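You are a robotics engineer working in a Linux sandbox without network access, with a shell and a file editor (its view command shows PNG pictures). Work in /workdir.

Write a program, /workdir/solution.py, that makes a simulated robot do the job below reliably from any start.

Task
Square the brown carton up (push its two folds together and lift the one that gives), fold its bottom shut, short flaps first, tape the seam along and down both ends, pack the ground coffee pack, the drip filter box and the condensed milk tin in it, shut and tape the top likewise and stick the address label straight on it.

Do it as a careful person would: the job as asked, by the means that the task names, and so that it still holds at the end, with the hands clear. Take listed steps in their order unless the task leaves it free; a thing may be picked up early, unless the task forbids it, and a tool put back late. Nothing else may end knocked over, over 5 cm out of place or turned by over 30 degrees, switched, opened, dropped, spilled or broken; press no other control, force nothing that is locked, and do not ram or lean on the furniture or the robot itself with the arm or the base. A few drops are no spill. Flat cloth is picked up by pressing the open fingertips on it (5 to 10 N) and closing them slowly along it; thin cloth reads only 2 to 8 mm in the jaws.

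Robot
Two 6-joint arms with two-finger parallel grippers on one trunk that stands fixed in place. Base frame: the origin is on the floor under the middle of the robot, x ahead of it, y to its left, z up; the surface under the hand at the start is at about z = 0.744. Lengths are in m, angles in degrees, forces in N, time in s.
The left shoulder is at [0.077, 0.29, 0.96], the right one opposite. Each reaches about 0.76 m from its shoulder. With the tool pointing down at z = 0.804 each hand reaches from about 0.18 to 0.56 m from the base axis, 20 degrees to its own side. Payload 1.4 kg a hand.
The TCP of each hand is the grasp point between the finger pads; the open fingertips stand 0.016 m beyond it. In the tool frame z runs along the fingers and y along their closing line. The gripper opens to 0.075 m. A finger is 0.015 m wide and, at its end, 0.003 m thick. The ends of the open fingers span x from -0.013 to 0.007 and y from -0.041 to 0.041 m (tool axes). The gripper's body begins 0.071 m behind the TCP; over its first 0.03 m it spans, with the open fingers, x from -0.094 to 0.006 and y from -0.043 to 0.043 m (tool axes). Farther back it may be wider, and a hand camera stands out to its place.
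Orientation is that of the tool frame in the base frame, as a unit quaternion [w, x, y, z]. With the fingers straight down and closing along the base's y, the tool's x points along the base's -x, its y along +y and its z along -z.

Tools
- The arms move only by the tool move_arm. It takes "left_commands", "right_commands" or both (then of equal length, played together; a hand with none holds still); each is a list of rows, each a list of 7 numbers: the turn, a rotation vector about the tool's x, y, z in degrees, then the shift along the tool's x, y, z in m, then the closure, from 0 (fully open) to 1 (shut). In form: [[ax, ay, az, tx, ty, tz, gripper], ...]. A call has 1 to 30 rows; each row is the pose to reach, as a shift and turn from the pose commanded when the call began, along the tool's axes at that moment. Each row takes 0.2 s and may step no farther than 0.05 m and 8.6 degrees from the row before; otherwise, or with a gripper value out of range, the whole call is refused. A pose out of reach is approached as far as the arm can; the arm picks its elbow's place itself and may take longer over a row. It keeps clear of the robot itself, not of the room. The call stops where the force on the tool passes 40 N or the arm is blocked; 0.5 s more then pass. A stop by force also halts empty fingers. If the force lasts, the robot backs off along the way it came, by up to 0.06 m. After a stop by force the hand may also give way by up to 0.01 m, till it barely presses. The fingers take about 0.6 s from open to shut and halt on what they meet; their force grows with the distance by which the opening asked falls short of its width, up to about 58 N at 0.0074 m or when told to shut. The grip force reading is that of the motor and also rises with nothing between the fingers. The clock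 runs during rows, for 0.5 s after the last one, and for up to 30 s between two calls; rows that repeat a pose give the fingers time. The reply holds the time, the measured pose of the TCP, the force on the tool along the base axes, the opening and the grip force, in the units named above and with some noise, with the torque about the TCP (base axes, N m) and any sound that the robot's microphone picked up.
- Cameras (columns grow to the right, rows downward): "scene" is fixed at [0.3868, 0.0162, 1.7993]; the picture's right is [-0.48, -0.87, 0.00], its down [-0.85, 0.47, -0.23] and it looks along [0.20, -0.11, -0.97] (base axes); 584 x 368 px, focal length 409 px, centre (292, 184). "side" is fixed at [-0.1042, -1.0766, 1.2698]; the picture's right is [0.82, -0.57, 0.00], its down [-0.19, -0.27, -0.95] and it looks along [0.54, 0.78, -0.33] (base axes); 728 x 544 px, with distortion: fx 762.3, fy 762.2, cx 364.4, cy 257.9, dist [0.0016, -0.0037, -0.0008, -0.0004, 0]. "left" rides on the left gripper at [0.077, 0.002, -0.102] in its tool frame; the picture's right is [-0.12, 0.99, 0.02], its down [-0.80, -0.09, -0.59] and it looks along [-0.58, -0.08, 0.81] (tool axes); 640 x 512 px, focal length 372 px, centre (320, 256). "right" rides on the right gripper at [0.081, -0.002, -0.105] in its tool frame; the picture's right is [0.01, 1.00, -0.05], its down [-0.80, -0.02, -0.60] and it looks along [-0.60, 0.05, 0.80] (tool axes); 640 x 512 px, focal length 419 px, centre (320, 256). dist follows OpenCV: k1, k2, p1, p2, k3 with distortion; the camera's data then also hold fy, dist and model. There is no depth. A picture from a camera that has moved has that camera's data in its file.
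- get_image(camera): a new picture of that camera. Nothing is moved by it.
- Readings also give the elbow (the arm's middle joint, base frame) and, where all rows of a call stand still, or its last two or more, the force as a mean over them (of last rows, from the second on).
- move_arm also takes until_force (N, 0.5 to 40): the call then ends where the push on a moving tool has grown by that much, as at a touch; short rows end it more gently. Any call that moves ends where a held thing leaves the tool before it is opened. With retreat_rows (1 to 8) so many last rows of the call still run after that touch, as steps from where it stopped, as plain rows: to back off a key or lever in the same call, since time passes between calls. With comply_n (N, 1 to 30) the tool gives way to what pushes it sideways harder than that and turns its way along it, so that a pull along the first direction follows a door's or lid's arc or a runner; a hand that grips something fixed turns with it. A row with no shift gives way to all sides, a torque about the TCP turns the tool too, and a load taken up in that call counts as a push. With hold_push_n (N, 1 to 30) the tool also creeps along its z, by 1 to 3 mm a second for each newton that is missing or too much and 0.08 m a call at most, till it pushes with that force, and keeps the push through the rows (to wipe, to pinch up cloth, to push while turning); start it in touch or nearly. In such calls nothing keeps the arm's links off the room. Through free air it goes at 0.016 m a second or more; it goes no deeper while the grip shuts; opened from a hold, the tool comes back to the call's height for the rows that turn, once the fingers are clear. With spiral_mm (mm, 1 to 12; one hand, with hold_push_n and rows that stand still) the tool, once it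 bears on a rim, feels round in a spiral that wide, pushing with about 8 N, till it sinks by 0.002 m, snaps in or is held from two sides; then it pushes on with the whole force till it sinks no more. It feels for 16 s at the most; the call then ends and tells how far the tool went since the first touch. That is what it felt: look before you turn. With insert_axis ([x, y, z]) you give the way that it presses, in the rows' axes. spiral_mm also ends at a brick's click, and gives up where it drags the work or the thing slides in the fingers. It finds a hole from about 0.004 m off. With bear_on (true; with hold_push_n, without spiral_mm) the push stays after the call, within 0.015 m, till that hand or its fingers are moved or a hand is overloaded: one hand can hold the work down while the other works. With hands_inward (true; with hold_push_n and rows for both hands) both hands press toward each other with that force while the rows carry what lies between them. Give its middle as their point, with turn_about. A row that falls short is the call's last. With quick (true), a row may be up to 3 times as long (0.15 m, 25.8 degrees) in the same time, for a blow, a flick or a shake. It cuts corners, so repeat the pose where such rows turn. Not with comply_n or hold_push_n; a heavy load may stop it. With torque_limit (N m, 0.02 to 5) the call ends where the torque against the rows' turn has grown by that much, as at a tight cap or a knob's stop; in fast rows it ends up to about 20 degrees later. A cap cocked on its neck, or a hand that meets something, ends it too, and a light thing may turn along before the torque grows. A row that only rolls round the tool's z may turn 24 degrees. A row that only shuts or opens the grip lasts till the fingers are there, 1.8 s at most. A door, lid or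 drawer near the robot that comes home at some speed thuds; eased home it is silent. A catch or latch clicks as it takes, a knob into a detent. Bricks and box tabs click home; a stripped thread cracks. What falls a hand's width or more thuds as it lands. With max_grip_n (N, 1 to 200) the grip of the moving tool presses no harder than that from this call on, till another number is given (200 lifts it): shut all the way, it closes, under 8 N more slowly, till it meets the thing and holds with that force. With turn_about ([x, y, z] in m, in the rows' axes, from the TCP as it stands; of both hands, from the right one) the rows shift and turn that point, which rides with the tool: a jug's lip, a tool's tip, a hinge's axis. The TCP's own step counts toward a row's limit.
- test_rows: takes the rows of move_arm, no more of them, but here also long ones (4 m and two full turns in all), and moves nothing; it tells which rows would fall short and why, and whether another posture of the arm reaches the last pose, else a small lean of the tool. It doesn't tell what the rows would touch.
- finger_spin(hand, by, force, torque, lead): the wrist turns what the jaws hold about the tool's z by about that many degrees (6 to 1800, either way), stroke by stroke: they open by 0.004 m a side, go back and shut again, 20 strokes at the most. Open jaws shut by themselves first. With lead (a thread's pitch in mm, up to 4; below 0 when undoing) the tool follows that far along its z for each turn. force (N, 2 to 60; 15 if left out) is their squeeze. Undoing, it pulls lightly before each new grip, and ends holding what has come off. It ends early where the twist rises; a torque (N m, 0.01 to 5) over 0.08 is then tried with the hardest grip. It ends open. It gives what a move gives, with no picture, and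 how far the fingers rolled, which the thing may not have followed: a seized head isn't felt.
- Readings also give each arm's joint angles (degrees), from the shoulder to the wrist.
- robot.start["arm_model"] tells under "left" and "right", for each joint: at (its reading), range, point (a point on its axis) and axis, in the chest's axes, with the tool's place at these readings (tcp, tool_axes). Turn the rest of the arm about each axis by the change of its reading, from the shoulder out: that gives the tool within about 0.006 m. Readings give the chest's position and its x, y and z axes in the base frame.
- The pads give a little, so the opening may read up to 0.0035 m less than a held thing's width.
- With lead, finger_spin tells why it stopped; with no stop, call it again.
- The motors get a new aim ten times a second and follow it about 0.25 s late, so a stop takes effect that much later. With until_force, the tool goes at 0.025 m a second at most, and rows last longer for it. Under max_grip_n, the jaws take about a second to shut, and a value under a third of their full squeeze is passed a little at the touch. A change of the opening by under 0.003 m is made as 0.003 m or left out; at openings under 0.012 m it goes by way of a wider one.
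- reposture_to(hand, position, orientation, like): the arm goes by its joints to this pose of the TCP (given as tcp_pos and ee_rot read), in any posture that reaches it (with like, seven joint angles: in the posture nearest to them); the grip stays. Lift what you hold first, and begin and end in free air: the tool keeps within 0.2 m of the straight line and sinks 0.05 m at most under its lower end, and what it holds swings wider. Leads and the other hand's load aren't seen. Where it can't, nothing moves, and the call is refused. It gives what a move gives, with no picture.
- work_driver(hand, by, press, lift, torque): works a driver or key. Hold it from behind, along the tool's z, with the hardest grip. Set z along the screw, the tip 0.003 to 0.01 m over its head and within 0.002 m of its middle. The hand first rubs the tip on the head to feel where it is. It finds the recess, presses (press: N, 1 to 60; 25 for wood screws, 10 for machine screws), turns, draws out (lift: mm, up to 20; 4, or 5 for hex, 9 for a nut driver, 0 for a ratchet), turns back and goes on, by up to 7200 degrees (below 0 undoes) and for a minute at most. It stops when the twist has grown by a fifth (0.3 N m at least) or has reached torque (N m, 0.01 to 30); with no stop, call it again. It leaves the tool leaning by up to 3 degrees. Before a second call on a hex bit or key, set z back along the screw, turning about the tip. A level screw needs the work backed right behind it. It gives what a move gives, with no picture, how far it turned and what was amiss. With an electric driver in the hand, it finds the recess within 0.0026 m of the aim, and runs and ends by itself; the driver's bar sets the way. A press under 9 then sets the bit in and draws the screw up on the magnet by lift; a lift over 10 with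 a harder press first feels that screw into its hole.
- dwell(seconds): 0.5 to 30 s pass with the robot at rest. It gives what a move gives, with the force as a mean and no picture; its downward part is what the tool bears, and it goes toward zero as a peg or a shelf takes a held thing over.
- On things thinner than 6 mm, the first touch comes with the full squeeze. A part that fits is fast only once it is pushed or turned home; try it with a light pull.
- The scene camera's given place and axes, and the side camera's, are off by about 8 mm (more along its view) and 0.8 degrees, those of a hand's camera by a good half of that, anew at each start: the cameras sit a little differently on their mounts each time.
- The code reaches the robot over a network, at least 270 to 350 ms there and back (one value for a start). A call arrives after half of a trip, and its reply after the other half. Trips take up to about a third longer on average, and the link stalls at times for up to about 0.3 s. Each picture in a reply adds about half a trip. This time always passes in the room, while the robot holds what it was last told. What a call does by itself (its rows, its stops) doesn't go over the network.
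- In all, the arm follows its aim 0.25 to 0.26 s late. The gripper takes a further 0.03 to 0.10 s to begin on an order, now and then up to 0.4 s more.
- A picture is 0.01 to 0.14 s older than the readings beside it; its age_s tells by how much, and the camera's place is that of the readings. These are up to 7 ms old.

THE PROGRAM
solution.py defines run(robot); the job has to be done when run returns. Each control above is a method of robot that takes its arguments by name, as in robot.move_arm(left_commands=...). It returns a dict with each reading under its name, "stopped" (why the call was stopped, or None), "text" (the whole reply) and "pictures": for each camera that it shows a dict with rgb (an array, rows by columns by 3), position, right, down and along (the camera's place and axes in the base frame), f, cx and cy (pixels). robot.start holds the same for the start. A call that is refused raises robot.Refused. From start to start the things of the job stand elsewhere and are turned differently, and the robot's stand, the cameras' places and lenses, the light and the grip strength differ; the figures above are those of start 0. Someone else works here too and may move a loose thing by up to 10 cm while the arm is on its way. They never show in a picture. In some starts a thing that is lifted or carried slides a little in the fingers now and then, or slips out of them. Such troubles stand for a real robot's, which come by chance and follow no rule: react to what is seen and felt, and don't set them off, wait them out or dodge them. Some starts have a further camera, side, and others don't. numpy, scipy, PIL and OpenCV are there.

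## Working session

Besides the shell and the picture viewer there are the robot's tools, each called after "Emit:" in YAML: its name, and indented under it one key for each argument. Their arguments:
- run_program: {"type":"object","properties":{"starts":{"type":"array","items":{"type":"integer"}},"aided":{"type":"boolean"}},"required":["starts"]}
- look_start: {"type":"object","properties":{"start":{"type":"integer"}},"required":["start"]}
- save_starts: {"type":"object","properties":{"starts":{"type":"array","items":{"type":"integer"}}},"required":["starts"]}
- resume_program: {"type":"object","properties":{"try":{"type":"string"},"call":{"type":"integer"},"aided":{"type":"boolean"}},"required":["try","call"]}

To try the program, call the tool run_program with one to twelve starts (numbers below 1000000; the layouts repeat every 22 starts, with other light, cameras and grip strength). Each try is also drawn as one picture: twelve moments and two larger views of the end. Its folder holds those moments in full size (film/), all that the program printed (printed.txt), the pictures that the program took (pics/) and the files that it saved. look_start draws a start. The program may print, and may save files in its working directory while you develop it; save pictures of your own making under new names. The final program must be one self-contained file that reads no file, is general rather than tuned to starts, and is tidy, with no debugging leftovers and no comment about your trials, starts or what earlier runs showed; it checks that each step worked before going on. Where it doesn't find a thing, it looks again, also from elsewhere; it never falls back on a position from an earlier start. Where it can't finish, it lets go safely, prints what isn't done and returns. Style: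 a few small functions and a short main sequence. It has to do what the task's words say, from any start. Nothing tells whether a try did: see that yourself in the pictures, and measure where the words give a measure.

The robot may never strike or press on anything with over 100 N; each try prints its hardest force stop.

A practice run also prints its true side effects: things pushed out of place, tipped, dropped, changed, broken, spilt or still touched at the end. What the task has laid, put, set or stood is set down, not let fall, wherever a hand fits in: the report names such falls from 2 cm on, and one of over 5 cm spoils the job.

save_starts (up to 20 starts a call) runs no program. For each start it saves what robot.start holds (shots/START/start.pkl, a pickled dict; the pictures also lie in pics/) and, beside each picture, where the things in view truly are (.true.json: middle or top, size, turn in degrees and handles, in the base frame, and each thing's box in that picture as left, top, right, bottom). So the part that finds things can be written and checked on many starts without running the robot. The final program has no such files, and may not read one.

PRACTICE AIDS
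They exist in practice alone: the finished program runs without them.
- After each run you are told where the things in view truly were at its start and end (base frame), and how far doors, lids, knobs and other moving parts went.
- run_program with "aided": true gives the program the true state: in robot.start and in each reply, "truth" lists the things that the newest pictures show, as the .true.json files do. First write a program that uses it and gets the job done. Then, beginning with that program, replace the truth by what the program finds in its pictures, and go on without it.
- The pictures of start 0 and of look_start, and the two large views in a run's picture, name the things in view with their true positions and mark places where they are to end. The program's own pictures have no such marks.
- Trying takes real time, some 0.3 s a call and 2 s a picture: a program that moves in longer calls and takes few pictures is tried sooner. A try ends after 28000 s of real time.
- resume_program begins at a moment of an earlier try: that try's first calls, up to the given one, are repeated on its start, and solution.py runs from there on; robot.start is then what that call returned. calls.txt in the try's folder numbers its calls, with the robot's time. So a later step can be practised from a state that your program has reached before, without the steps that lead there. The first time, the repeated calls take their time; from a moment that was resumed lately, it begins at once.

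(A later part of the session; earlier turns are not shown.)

View /workdir/pics/m.png

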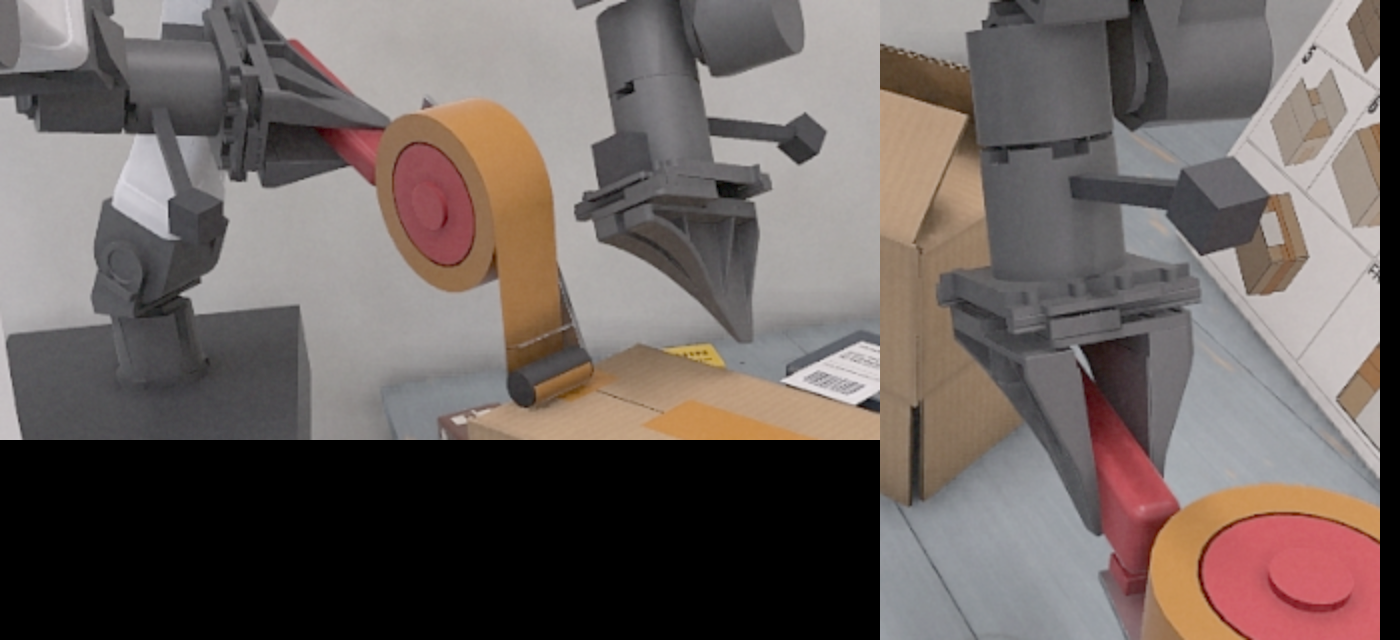

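```bash
cd /workdir && ls && wc -l src/*.py dev/*.py
```

```text
dev
pics
runs
shots
solution.py
src
start0
   88 src/a_geometry.py
  194 src/b_arm.py
   94 src/c_pictures.py
  140 src/d_calibrate.py
   55 src/e_cell.py
   53 dev/cal1.py
   53 dev/cal1b.py
   31 dev/cal2.py
   29 dev/cal2b.py
   31 dev/cal3.py
   16 dev/cal4.py
   19 dev/cal5.py
   28 dev/dry.py
   58 dev/exp.py
   78 dev/harness.py
  138 dev/lib.py
   17 dev/mont.py
   21 dev/s1.py
   21 dev/s2.py
   18 dev/s3.py
   20 dev/s4.py
   13 dev/s5.py
  571 dev/sol.py
   13 dev/t1.py
   18 dev/t2.py
   14 dev/tips.py
   38 dev/util.py
 1869 total
```

```bash
cd /workdir && cat src/a_geometry.py src/b_arm.py
```

```text
"""Erects a flat carton, tapes its bottom, packs it, tapes its top and labels it."""
import cv2
import numpy as np
from scipy import ndimage
from scipy.optimize import least_squares
from scipy.spatial.transform import Rotation

# ---------------------------------------------------------------- geometry

X, Y, Z = np.eye(3)
DOWN = np.diag([-1.0, 1.0, -1.0])


class Failed(Exception):
    """A step could not be done."""


def unit(v):
    return np.asarray(v, float) / np.linalg.norm(v)


def turn(vector):
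    """Rotation matrix of a rotation vector in degrees."""
    return cv2.Rodrigues(np.radians(np.asarray(vector, float)))[0]


def turn_of(matrix):
    """Rotation vector, in degrees, of a rotation matrix."""
    return Rotation.from_matrix(matrix).as_rotvec(degrees=True)


def heading(v):
    return np.degrees(np.arctan2(v[1], v[0]))


def wrap(angle, period=360):
    return (angle + period / 2) % period - period / 2


def axes(z, x):
    """Orientation with the given z axis and its x axis as near to x as can be."""
    z = unit(z)
    x = unit(x - z * (z @ x))
    return np.stack([x, np.cross(z, x), z], 1)


class Pose:
    """A rigid placement; `@` chains placements, a call maps points."""

    def __init__(self, p=(0, 0, 0), R=np.eye(3)):
        self.p, self.R = np.array(p, float), np.array(R, float)

    def __matmul__(self, other):
        return Pose(self(other.p), self.R @ other.R)

    def __call__(self, points):
        return np.asarray(points, float) @ self.R.T + self.p

    def __add__(self, shift):
        return Pose(self.p + shift, self.R)

    def __sub__(self, shift):
        return Pose(self.p - shift, self.R)

    def inverse(self):
        return Pose(-self.p @ self.R, self.R.T)

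    def toward(self, other, share):
        return Pose(self.p + share * (other.p - self.p), self.R @ turn(share * turn_of(self.R.T @ other.R)))

    def distance(self, other):
        """Metres and degrees between two poses."""
        return np.linalg.norm(other.p - self.p), np.linalg.norm(turn_of(self.R.T @ other.R))

    def nudged(self, x):
        """Shifted by x[:3] millimetres and turned by x[3:] degrees along its own axes."""
        return self @ Pose(x[:3] / 1000, turn(x[3:6]))


def level(x, y, z, yaw):
    return Pose((x, y, z), turn(yaw * Z))


def placing(local, point, R):
    """The pose with orientation R that puts its own point `local` on `point`."""
    return Pose(point - R @ local, R)


# ---------------------------------------------------------------- arms

JOINT_LOW = np.array([-148, -88, 18, -88, 2, -118])
JOINT_HIGH = np.array([173, 118, 175, 88, 178, 118])
UPPER_ARM, FOREARM, WRIST = 0.264, np.array([0.245, 0, 0.06]), 0.074
HAND = np.array([0.044, 0, 0.1663])
STIFFNESS = np.array([160, 220, 190, 17, 15, 10])
OPENING, TIP = 0.075, 0.016
OPEN, SHUT = 0.0, 1.0


class Arm:
    """One arm. Poses are true ones: `error` maps them to and from what the motors read."""

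    load = (0.0, np.zeros(3))  # weight of what is held, and its place in the tool's frame

    def __init__(self, robot, side):
        self.robot, self.side = robot, side
        self.sign = 1 if side == "right" else -1
        self.shoulder = np.array([0.06, -0.3 * self.sign, 0.96])
        self.error = np.zeros(17)  # joint offsets 6, sag 2, shift 3, camera mount 6
        self.note(robot.start)
        self.command = self.aim = self.reading
        self.home = self.joints(self.reading)
        self.grip = OPEN
        self.mount = self.reading.inverse() @ Picture(robot.start["pictures"][side]).pose

    def note(self, reply):
        w, *xyz = reply[self.side + "_ee_rot"]
        self.reading = Pose(reply[self.side + "_tcp_pos"], Rotation.from_quat([*xyz, w]).as_matrix())
        self.force = np.array(reply[self.side + "_wrist_force"])
        self.gap = reply[self.side + "_finger_gap"]

    def chain(self, q):
        """Tool pose, joint places and joint axes at joint angles q."""
        s = self.sign
        R = turn(s * q[0] * Z)
        across, shoulder = R[:, 1], self.shoulder + 0.02 * R[:, 0]
        R = R @ turn(q[1] * Y)
        elbow = shoulder + UPPER_ARM * R[:, 2]
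        R = R @ turn((q[2] - 90) * Y)
        pitch = elbow + R @ FOREARM
        R = R @ turn(q[3] * Y)
        wrist, yaw_axis = pitch + WRIST * R[:, 0], -s * R[:, 2]
        R = R @ turn(s * (90 - q[4]) * Z) @ turn(s * q[5] * X) @ turn(90 * Y)
        return (Pose(wrist + R @ HAND, R), np.array([self.shoulder, shoulder, elbow, pitch, wrist, wrist]),
                np.array([s * Z, across, across, across, yaw_axis, s * R[:, 2]]))

    def joints(self, pose):
        """Joint angles for a tool pose; beyond reach they leave their ranges."""
        wrist = pose(-HAND) - self.shoulder
        swing = heading(wrist)
        M = turn(-swing * Z) @ pose.R @ turn(-90 * Y)
        pitch = np.arctan2(-M[2, 0], M[0, 0])
        out, up = np.hypot(*wrist[:2]) - 0.02 - WRIST * np.cos(pitch), wrist[2] + WRIST * np.sin(pitch)
        fore = np.linalg.norm(FOREARM)
        cosine = (out ** 2 + up ** 2 - UPPER_ARM ** 2 - fore ** 2) / (2 * UPPER_ARM * fore)
        bend = np.arccos(np.clip(cosine, -1, 1)) - max(cosine - 1, 0)
        lean = np.arctan2(out, up) - np.arctan2(fore * np.sin(bend), UPPER_ARM + fore * np.cos(bend))
        elbow = bend + np.arctan2(FOREARM[2], FOREARM[0])
        return np.degrees([np.radians(self.sign * swing), lean, elbow, pitch + np.pi / 2 - lean - elbow,
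                           np.pi / 2 - self.sign * np.arcsin(np.clip(M[1, 0], -1, 1)),
                           self.sign * np.arctan2(-M[1, 2], M[1, 1])])

    def true_pose(self, q):
        """Where the tool is when the motors read q."""
        pose, places, directions = self.chain(q)
        centres = np.array([(places[1] + places[2]) / 2, (places[2] + places[3]) / 2,
                            places[4] - 0.05 * self.sign * directions[4], places[4] + 0.066 * pose.R[:, 2]])
        borne = np.triu(np.ones((4, 4))) * [14.4, 9.6, 4.6, 8.8]
        levers = borne @ centres - borne.sum(1)[:, None] * places[1:5]
        torques = levers[:, 0] * directions[1:5, 1] - levers[:, 1] * directions[1:5, 0]
        bent = q + self.error[:6] + np.r_[0, self.error[6:8].repeat(2) * torques, 0]
        shift = self.error[8:11] / 1000
        jacobian = np.r_[np.cross(directions, pose.p - places).T, directions.T]
        effort = np.degrees(np.linalg.norm(np.linalg.solve(jacobian + 1e-9 * np.eye(6), np.r_[shift, 0, 0, 0])))
        return self.chain(bent)[0] + shift * (14 / max(effort, 14)) ** 2

    def solve(self, pose):
        """Motor angles that bring the tool to a true pose."""
        wanted = self.joints(pose)
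        q = wanted
        for _ in range(4):
            q = np.clip(q, JOINT_LOW - 3, JOINT_HIGH + 3)
            q = q + wanted - self.joints(self.true_pose(q))
        return q

    def margin(self, *poses):
        """Degrees left to the nearest joint limit over these poses."""
        q = np.array([self.solve(pose) for pose in poses])
        return min((q - JOINT_LOW).min(), (JOINT_HIGH - q).min())

    @property
    def pose(self):
        return self.true_pose(self.joints(self.reading))

    def swing(self, q):
        """Poses along a straight line in joint space from the present aim to q."""
        start = self.joints(self.command)
        count = int(np.abs(q - start).max() / 20) + 1
        return [self.true_pose(start + (q - start) * (k + 1) / count) for k in range(count)]

    def camera_pose(self, picture):
        """True pose of the hand camera that took this picture."""
        q = self.joints(picture.told @ self.mount.inverse())
        return (self.true_pose(q) @ self.mount).nudged(self.error[11:])

    def look(self):
        picture = Picture(self.robot.get_image(camera=self.side)["pictures"][self.side])
        picture.pose = self.camera_pose(picture)
        return picture

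    def go(self, *steps, **options):
        return move({self: steps}, **options)

    def fly(self, pose, *steps, **options):
        """Goes to a pose in free air by the shortest way of the joints, then through the steps."""
        return self.go(*self.swing(self.solve(pose))[:-1], pose, *steps, **options)

    def pointing(self, point, lean, camera):
        """Tool orientation that leans from straight down away from the shoulder, its camera side toward `camera`."""
        outward = unit((point - self.shoulder) * [1, 1, 0])
        return turn(lean * np.cross(outward, Z)) @ axes(-Z, camera)

    def bend(self, q, force, point):
        """Degrees that the soft joints have to be led by to press with a force at a point of the tool."""
        pose, places, directions = self.chain(q)
        return np.degrees(np.cross(directions, pose(point) - places) @ force / STIFFNESS)

    def pressing(self, pose, force, point=TIP * Z):
        """The aim that presses with this force when the tool is held at `pose`."""
        q = self.joints(pose)
        return self.chain(q + self.bend(q, force, point))[0]

    def order(self, pose):
        """The pose to command for a true one, the load allowed for."""
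        q = np.clip(self.solve(pose), JOINT_LOW, JOINT_HIGH)
        weight, point = self.load
        return self.chain(np.clip(q + self.bend(q, weight * Z, point), JOINT_LOW, JOINT_HIGH))[0]

    def settle(self, pose, within=0.0015):
        """Goes to a pose and makes up for the way the soft joints fall short of it."""
        self.go(pose)
        for _ in range(3):
            short = pose.p - self.pose.p
            if np.linalg.norm(short) < within or np.linalg.norm(self.aim.p + short - pose.p) > 0.025:
                break
            self.go(self.aim + 0.8 * short, self.grip)


def plan_rows(ways, speed, spin):
    """Splits the arms' steps (poses, or closures of the grip) into rows of equal number."""
    now = {arm: (arm.aim, arm.grip) for arm in ways}
    rows = []
    for index in range(max(map(len, ways.values()))):
        goal, count = dict(now), 1
        for arm, steps in ways.items():
            step = steps[index] if index < len(steps) else now[arm][0]
            if isinstance(step, Pose):
                goal[arm] = (step, now[arm][1])
                metres, degrees = now[arm][0].distance(step)
                count = max(count, int(np.ceil(max(metres / speed, degrees / spin) / 0.2 - 1e-6)))
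            else:
                goal[arm] = (now[arm][0], step)
        rows += [{arm: (now[arm][0].toward(goal[arm][0], (k + 1) / count), goal[arm][1]) for arm in ways}
                 for k in range(count)]
        now = goal
    return rows


def move(ways, speed=0.18, spin=36, **options):
    """Moves arms through their steps together; tells whether they got to the end unstopped."""
    rows = plan_rows(ways, speed, spin)
    for first in range(0, len(rows), 30):
        batch, commands, ends = rows[first:first + 30], {}, {}
        for arm in ways:
            commands[arm.side + "_commands"], ends[arm] = [], arm.command
            for row in batch:
                wanted = arm.order(row[arm][0])
                metres, degrees = ends[arm].distance(wanted)
                ends[arm] = ends[arm].toward(wanted, 1 / max(1, metres / 0.049, degrees / 8.4))
                step = arm.command.inverse() @ ends[arm]
                commands[arm.side + "_commands"].append(np.r_[turn_of(step.R), step.p, row[arm][1]].tolist())
        reply = arm.robot.move_arm(**commands, **options)
        stopped = bool(reply["stopped"]) or "out of reach" in reply["text"]
        for arm in ways:
            arm.note(reply)
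            arm.grip = batch[-1][arm][1]
            arm.command, arm.aim = (arm.reading, arm.pose) if stopped else (ends[arm], batch[-1][arm][0])
        if stopped:
            return False
    return True
```

```bash
cd /workdir && cat src/c_pictures.py src/d_calibrate.py src/e_cell.py
```

```text
# ---------------------------------------------------------------- pictures

class Picture:
    """A picture with its camera: `told` is the pose in its data, `pose` the corrected one."""

    def __init__(self, data):
        self.rgb = cv2.GaussianBlur(np.float32(data["rgb"]), (0, 0), 0.8) + 4
        R = Rotation.from_matrix(np.stack([data["right"], data["down"], data["along"]], 1)).as_matrix()
        self.told = self.pose = Pose(data["position"], R)
        self.f, self.centre = data["f"], np.array([data["cx"], data["cy"]]) - 0.5
        self.hidden = np.zeros(self.rgb.shape[:2], np.uint8)

    def project(self, points, pose=None):
        seen = (pose or self.pose).inverse()(points)
        return seen[..., :2] / np.maximum(seen[..., 2:], 0.02) * self.f + self.centre

    def rays(self, pixels):
        """Directions, in the camera's axes, through these pixels."""
        flat = (np.asarray(pixels) - self.centre) / self.f
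        return np.concatenate([flat, np.ones_like(flat[..., :1])], -1)

    def sample(self, image, points):
        """The image's values where it shows a grid of points; nan outside the picture."""
        pixels = np.float32(self.project(points))
        return cv2.remap(np.float32(image), pixels[..., 0], pixels[..., 1], cv2.INTER_LINEAR, borderValue=[np.nan] * 3)

    def cover(self, solids, grow=0):
        """Mask of what convex solids, each given by its corners, cover in the picture."""
        mask = np.zeros(self.rgb.shape[:2], np.uint8)
        for corners in solids:
            if self.pose.inverse()(corners)[:, 2].max() > 0.02:
                cv2.fillConvexPoly(mask, cv2.convexHull(np.int32(self.project(corners).round())), 1)
        return cv2.dilate(mask, np.ones((2 * grow + 1,) * 2))

    def tints(self):
        """Warmth (red over blue) and greenness of each pixel, against the grey of the room."""
        red, green, blue = np.log(self.rgb).transpose(2, 0, 1)
        warm, lime = red - blue, green - (red + blue) / 2
        grey = warm < np.percentile(warm, 10) + 0.25
        return warm - np.median(warm[grey]), lime - np.median(lime[grey])

    def cardness(self):
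        """High on brown card, low on grey; nan on strong colours and behind the arms."""
        warm, lime = self.tints()
        vivid = np.uint8((warm > 0.95) | (lime > 0.2) | (lime < -0.12))
        vivid = cv2.dilate(cv2.morphologyEx(vivid, cv2.MORPH_OPEN, np.ones((5, 5))), np.ones((7, 7)))
        return np.where(vivid | self.hidden, np.nan, self.rgb[..., 0] * (1 - np.exp(-warm)))


def find_edges(picture, image, points, along, outward, reach):
    """Pixels within `reach` of a model's edge points where the image falls most steeply outward."""
    at = picture.project(points)
    tangent = picture.project(points + 1e-3 * along) - at
    normal = np.c_[tangent[:, 1], -tangent[:, 0]] / np.linalg.norm(tangent, axis=1)[:, None]
    normal *= np.sign((normal * (picture.project(points + 1e-3 * outward) - at)).sum(1))[:, None]
    steps = np.arange(-reach, reach + 0.1, 0.5)
    lines = at[:, None] + normal[:, None] * steps[:, None]
    values = ndimage.map_coordinates(image, [lines[..., 1], lines[..., 0]], order=1, cval=np.nan)
    fall = np.nan_to_num(values[:, :-2] - values[:, 2:])
    best = np.clip(fall.argmax(1), 1, fall.shape[1] - 2)
    before, peak, after = (fall[np.arange(len(at)), best + k] for k in (-1, 0, 1))
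    found = (peak > 3) & (before > 0) & (after > 0) & (peak >= np.maximum(before, after))
    offset = steps[best + 1] + 0.25 * (before - after) / np.minimum(before - 2 * peak + after, -1e-6)
    return found, (at + normal * offset[:, None])[found], normal[found]


def box_corners(x, y, z):
    return np.array([(a, b, c) for a in x for b in y for c in z], float)


def hand_solids(pose, gap):
    """The fingers, body and camera of a hand as convex solids."""
    half = gap / 2
    finger = np.r_[box_corners((-0.013, 0.007), (half, half + 0.004), (TIP,)),
                   box_corners((-0.075, 0.007), (half, half + 0.032), (-0.071,))]
    return [pose(part) for part in (finger, finger * [1, -1, 1],
                                    box_corners((-0.094, 0.007), (-0.05 - half, 0.05 + half), (-0.071, -0.1)),
                                    box_corners((-0.08, -0.008), (-0.036, 0.036), (-0.1, -0.2)),
                                    box_corners((0.0, 0.105), (-0.016, 0.016), (-0.098, -0.135)))]


def arm_solids(arm):
    _, places, directions = arm.chain(arm.joints(arm.pose))
    places[5] -= 0.075 * arm.sign * directions[4]  # the wrist's motor stands out
    cube = box_corners(*[(-0.04, 0.04)] * 3)
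    return hand_solids(arm.pose, arm.gap) + [np.r_[a + cube, b + cube] for a, b in zip(places[1:], places[2:])]


def ground_grid(z, step=0.003):
    """Points of the level plane at height z over the whole workplace."""
    x, y = np.meshgrid(np.arange(0.0, 0.95, step), np.arange(-0.8, 0.55, step), indexing="ij")
    return np.stack([x, y, np.full_like(x, z)], -1)


# ---------------------------------------------------------------- calibration on the flat carton

FLAT_MIDDLE = np.array([0.0755, 0, 0.0127])


def flat_outline():
    """Points on the flat carton's upper edges, the ways along and out of them; the slots come last.

    The frame lies on the table under the middle of the lower long wall, x toward the fold that lifts.
    """
    edges = [((-0.111, -0.045), (-0.111, 0.045), -X, 8), ((0.262, -0.048), (0.262, 0.048), X, 8)]
    for s in (1, -1):
        edges += [((-0.107, s * 0.1232), (0.037, s * 0.1232), s * Y, 14),
                  ((0.043, s * 0.1267), (0.258, s * 0.1267), s * Y, 20),
                  ((-0.1071, s * 0.05), (-0.1071, s * 0.123), -X, 8), ((0.2581, s * 0.053), (0.2581, s * 0.126), X, 8)]
    edges += [((x, s * 0.056), (x, s * 0.123), out, 6) for s in (1, -1) for x, out in ((0.0374, X), (0.0429, -X))]
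    flat = np.concatenate([np.linspace(a, b, count + 2)[1:-1] for a, b, _, count in edges])
    outward = np.concatenate([[out] * count for _, _, out, count in edges])
    return np.c_[flat, np.interp(flat[:, 0], [-0.11, 0.04], [0.0075, 0.0127])], np.cross(outward, Z), outward


def match_flat(picture, carton, reaches, leeway):
    """Fits the camera's pose to the flat carton; returns the matched points, pixels and normals."""
    points, along, outward = flat_outline()
    image, start, x = picture.cardness(), picture.pose, np.zeros(6)
    for reach in reaches:
        use = slice(None if reach * np.linalg.norm(start.p - carton.p) / picture.f < 0.004 else -24)
        found, pixels, normals = find_edges(picture, image, carton(points[use]), along[use] @ carton.R.T,
                                            outward[use] @ carton.R.T, reach)
        model = points[use][found]

        def misfit(x):
            return np.r_[((picture.project(carton(model), start.nudged(x)) - pixels) * normals).sum(1),
                         x / np.repeat(leeway, 3) * reach / 6]

        fit = least_squares(misfit, x, loss="cauchy", f_scale=reach / 5, max_nfev=20)
        x, picture.pose = fit.x, start.nudged(fit.x)
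    good = np.abs(fit.fun[:-6]) < 1.2
    return model[good], pixels[good], normals[good]


def find_flat(picture, table):
    """Rough pose of the flat carton in the scene picture."""
    step = 0.003
    grid = ground_grid(table + FLAT_MIDDLE[2], step)
    warm, lime = picture.tints()
    card = np.where(picture.hidden, 0, np.where((np.abs(warm - 0.58) < 0.25) & (np.abs(lime - 0.03) < 0.11), 1, -1))
    card = np.nan_to_num(picture.sample(card, grid))
    u, v = np.mgrid[-85:86, -85:86] * step
    best = (-np.inf,)
    for yaw in range(-180, 0, 4):
        along, across = np.abs(np.stack([u, v], -1) @ turn(yaw * Z)[:2, :2]).transpose(2, 0, 1)
        beyond = np.maximum(along - 0.183, across - 0.125)
        kernel = np.float32(beyond < 0) - ((beyond >= 0) & (beyond < 0.02))
        score = cv2.filter2D(card, -1, kernel / np.abs(kernel).sum(), borderType=cv2.BORDER_CONSTANT)
        best = max(best, (score.max(), yaw, *grid.reshape(-1, 3)[score.argmax(), :2]))
    if best[0] < 0.35:
        raise Failed("the flat carton was not found")

    def slot_darkness(pose):
        x, y = np.meshgrid(np.arange(0.022, 0.058, 0.002), np.r_[-0.11:-0.06:0.005, 0.06:0.11:0.005])
        shade = picture.sample(np.where(picture.hidden, np.nan, picture.rgb[..., 0]),
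                               pose(np.stack([x, y, 0 * x + FLAT_MIDDLE[2]], -1)))
        return np.nansum(np.median(shade, 1) - shade.min(1))

    _, yaw, x, y = best
    return max((level(x, y, table, yaw + half) @ Pose(-FLAT_MIDDLE * X) for half in (0, 180)), key=slot_darkness)


def carton_seen(picture, guess, reaches, leeway):
    """Pose of the flat carton as this picture's camera has it, and the matches behind it."""
    camera = picture.pose
    matches = match_flat(picture, guess, reaches, leeway)
    seen, picture.pose = camera @ picture.pose.inverse() @ guess, camera
    middle = seen(FLAT_MIDDLE)
    return level(*middle, heading(seen.R[:, 0])) @ Pose(-FLAT_MIDDLE), matches


def viewpoints(arm, carton, count):
    """Joint angles, as unlike as can be, from which the hand camera sees the flat carton."""
    random, middle, found = np.random.default_rng(0), carton(FLAT_MIDDLE), []
    for _ in range(4000):
        R = turn(random.uniform(-100, 100) * Z) @ turn(random.uniform(-55, 35) * Y) @ turn(random.uniform(-40, 40) * X) @ DOWN
        pose = Pose(middle - R @ (unit([-0.55, 0, 0.83]) * random.uniform(0.33, 0.42) + arm.mount.p), R)
        q, parts = arm.joints(pose), pose([[0, 0, 0], [0.1, 0, -0.12], [-0.09, 0, -0.08], [-0.045, 0, -0.2]])
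        if (min((q - JOINT_LOW).min(), (JOINT_HIGH - q).min()) > 12 and 30 < q[4] < 150 and q[2] > 55
                and parts[:, 2].min() > middle[2] + 0.14 and parts[:, 0].min() > 0.2 and parts[:, 1].max() < 0.28
                and ((parts - middle)[:, :2] @ unit(middle[:2])).max() < 0.08):
            found.append(q)
    found = np.array(found)
    chosen = [found[np.abs(found - found.mean(0)).sum(1).argmin()]]
    while len(chosen) < count:
        apart = np.linalg.norm((found[:, None] - np.array(chosen)) * [1, 1, 1, 1, 1, 0.6], axis=2).min(1)
        chosen.append(found[apart.argmax()])
    return sorted(chosen, key=lambda q: q[5])


FINGER_ENDS = np.array([[0.0055, -0.0392, TIP], [0.0055, 0.0392, TIP]])


def find_fingertips(arm, pictures):
    """Pixels of the open fingers' ends: the one place that never shows card."""
    card = np.max([picture.rgb[..., 0] - picture.rgb[..., 2] for picture in pictures], 0)
    tips = []
    for end, root in zip(*(pictures[0].project(FINGER_ENDS + shift, arm.mount) for shift in (0 * Z, -0.01 * Z))):
        patch = cv2.resize(cv2.getRectSubPix(card, (91, 91), tuple(end)), None, fx=4, fy=4)
        low, high = np.percentile(patch, [3, 70])
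        labels, _ = ndimage.label(patch < (low + high) / 2)
        finger = np.argwhere(labels == np.bincount(labels[labels > 0]).argmax())[:, ::-1]
        forward = finger @ unit(end - root)
        tips.append(end + (finger[forward > forward.max() - 8].mean(0) + 0.5) / 4 - 45.5)
    return np.array(tips)


def fit_errors(arms, views, tips, scene, carton):
    """Fits both arms' errors, the scene camera's and the carton's pose to all matched pictures."""
    spread = np.array([1.2, 1.2, 1.2, 4, 3, 3, 0.2, 0.6, 25, 25, 25, 3, 3, 8, 0.5, 0.5, 0.5])
    usual = np.eye(17)[7]

    def off(picture, camera, placed, model, pixels, normals):
        return 0.25 * ((picture.project(placed(model), camera) - pixels) * normals).sum(1)

    def misfit(x):
        placed = carton.nudged(np.r_[x[:3], 0, 0, x[3]])
        parts = [off(scene[0], scene[0].told.nudged(x[4:10]), placed, *scene[1]) * 4,
                 x[4:10] / [5, 5, 12, 0.6, 0.6, 0.6]]
        for arm, error in zip(arms, x[10:].reshape(2, -1)):
            arm.error = error
            parts += [off(picture, arm.camera_pose(picture), placed, *matches) for picture, matches in views[arm]]
            parts += [(error - usual) / spread, (arm.true_pose(arm.home).p - arm.chain(arm.home)[0].p) / 0.008,
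                      2 * (views[arm][0][0].project(FINGER_ENDS, arm.mount.nudged(error[11:])) - tips[arm]).ravel()]
        return np.concatenate(parts)

    fit = least_squares(misfit, np.zeros(44), x_scale="jac", max_nfev=6)
    fit = least_squares(misfit, fit.x, x_scale="jac", loss="soft_l1", max_nfev=12)
    if np.median(np.abs(misfit(fit.x))) > 0.6:
        raise Failed("the cameras and arms could not be matched up")
    return carton.nudged(np.r_[fit.x[:3], 0, 0, fit.x[3]]), fit.x[4:10]


# ---------------------------------------------------------------- the workplace

PARK = {"left": np.array([2, -35, 100, 80, 90, 0.0]), "right": np.array([-20, -35, 100, 80, 90, 0.0])}


class Cell:
    """The robot and what it knows of its workplace."""

    def __init__(self, robot):
        self.robot = robot
        self.arms = self.left, self.right = Arm(robot, "left"), Arm(robot, "right")
        self.scene_error = np.zeros(6)
        self.table = 0.74
        self.carton = None

    def park(self, *arms):
        move({arm: arm.swing(PARK[arm.side]) for arm in arms or self.arms})

    def look(self, arm=None):
        """A picture from an arm's camera, or else from the scene camera, with the arms masked."""
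        if arm:
            picture = arm.look()
            solids = arm_solids(arm)[:3] + arm_solids(self.left if arm is self.right else self.right)
        else:
            picture = Picture(self.robot.get_image(camera="scene")["pictures"]["scene"])
            picture.pose = picture.told.nudged(self.scene_error)
            solids = arm_solids(self.left) + arm_solids(self.right)
        picture.hidden = picture.cover(solids, 3)
        return picture


def calibrate(cell):
    """Finds the flat carton and, with it as a target, the errors of the arms and cameras."""
    cell.park()
    scene = cell.look()
    carton = find_flat(scene, cell.table)
    scene_matches = match_flat(scene, carton, (6, 4, 3), (15, 1))
    views, tips = {}, {}
    for arm in cell.arms:
        pictures = []
        for q in viewpoints(arm, carton, 9):
            arm.go(*arm.swing(q), OPEN, OPEN)
            pictures.append(cell.look(arm))
        cell.park(arm)
        tips[arm] = find_fingertips(arm, pictures)
        for picture in pictures:
            picture.hidden = cv2.dilate(picture.hidden, np.ones((31, 31)))
        matched = [(picture, match_flat(picture, carton, (70, 45, 25, 12, 6, 4, 3), (20, 4))) for picture in pictures]
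        views[arm] = [view for view in matched if len(view[1][0]) > 45]
        if len(views[arm]) < 4:
            raise Failed("the hand cameras did not make out the carton")
    cell.carton, cell.scene_error = fit_errors(cell.arms, views, tips, (scene, scene_matches), carton)
    cell.table = cell.carton.p[2]
```

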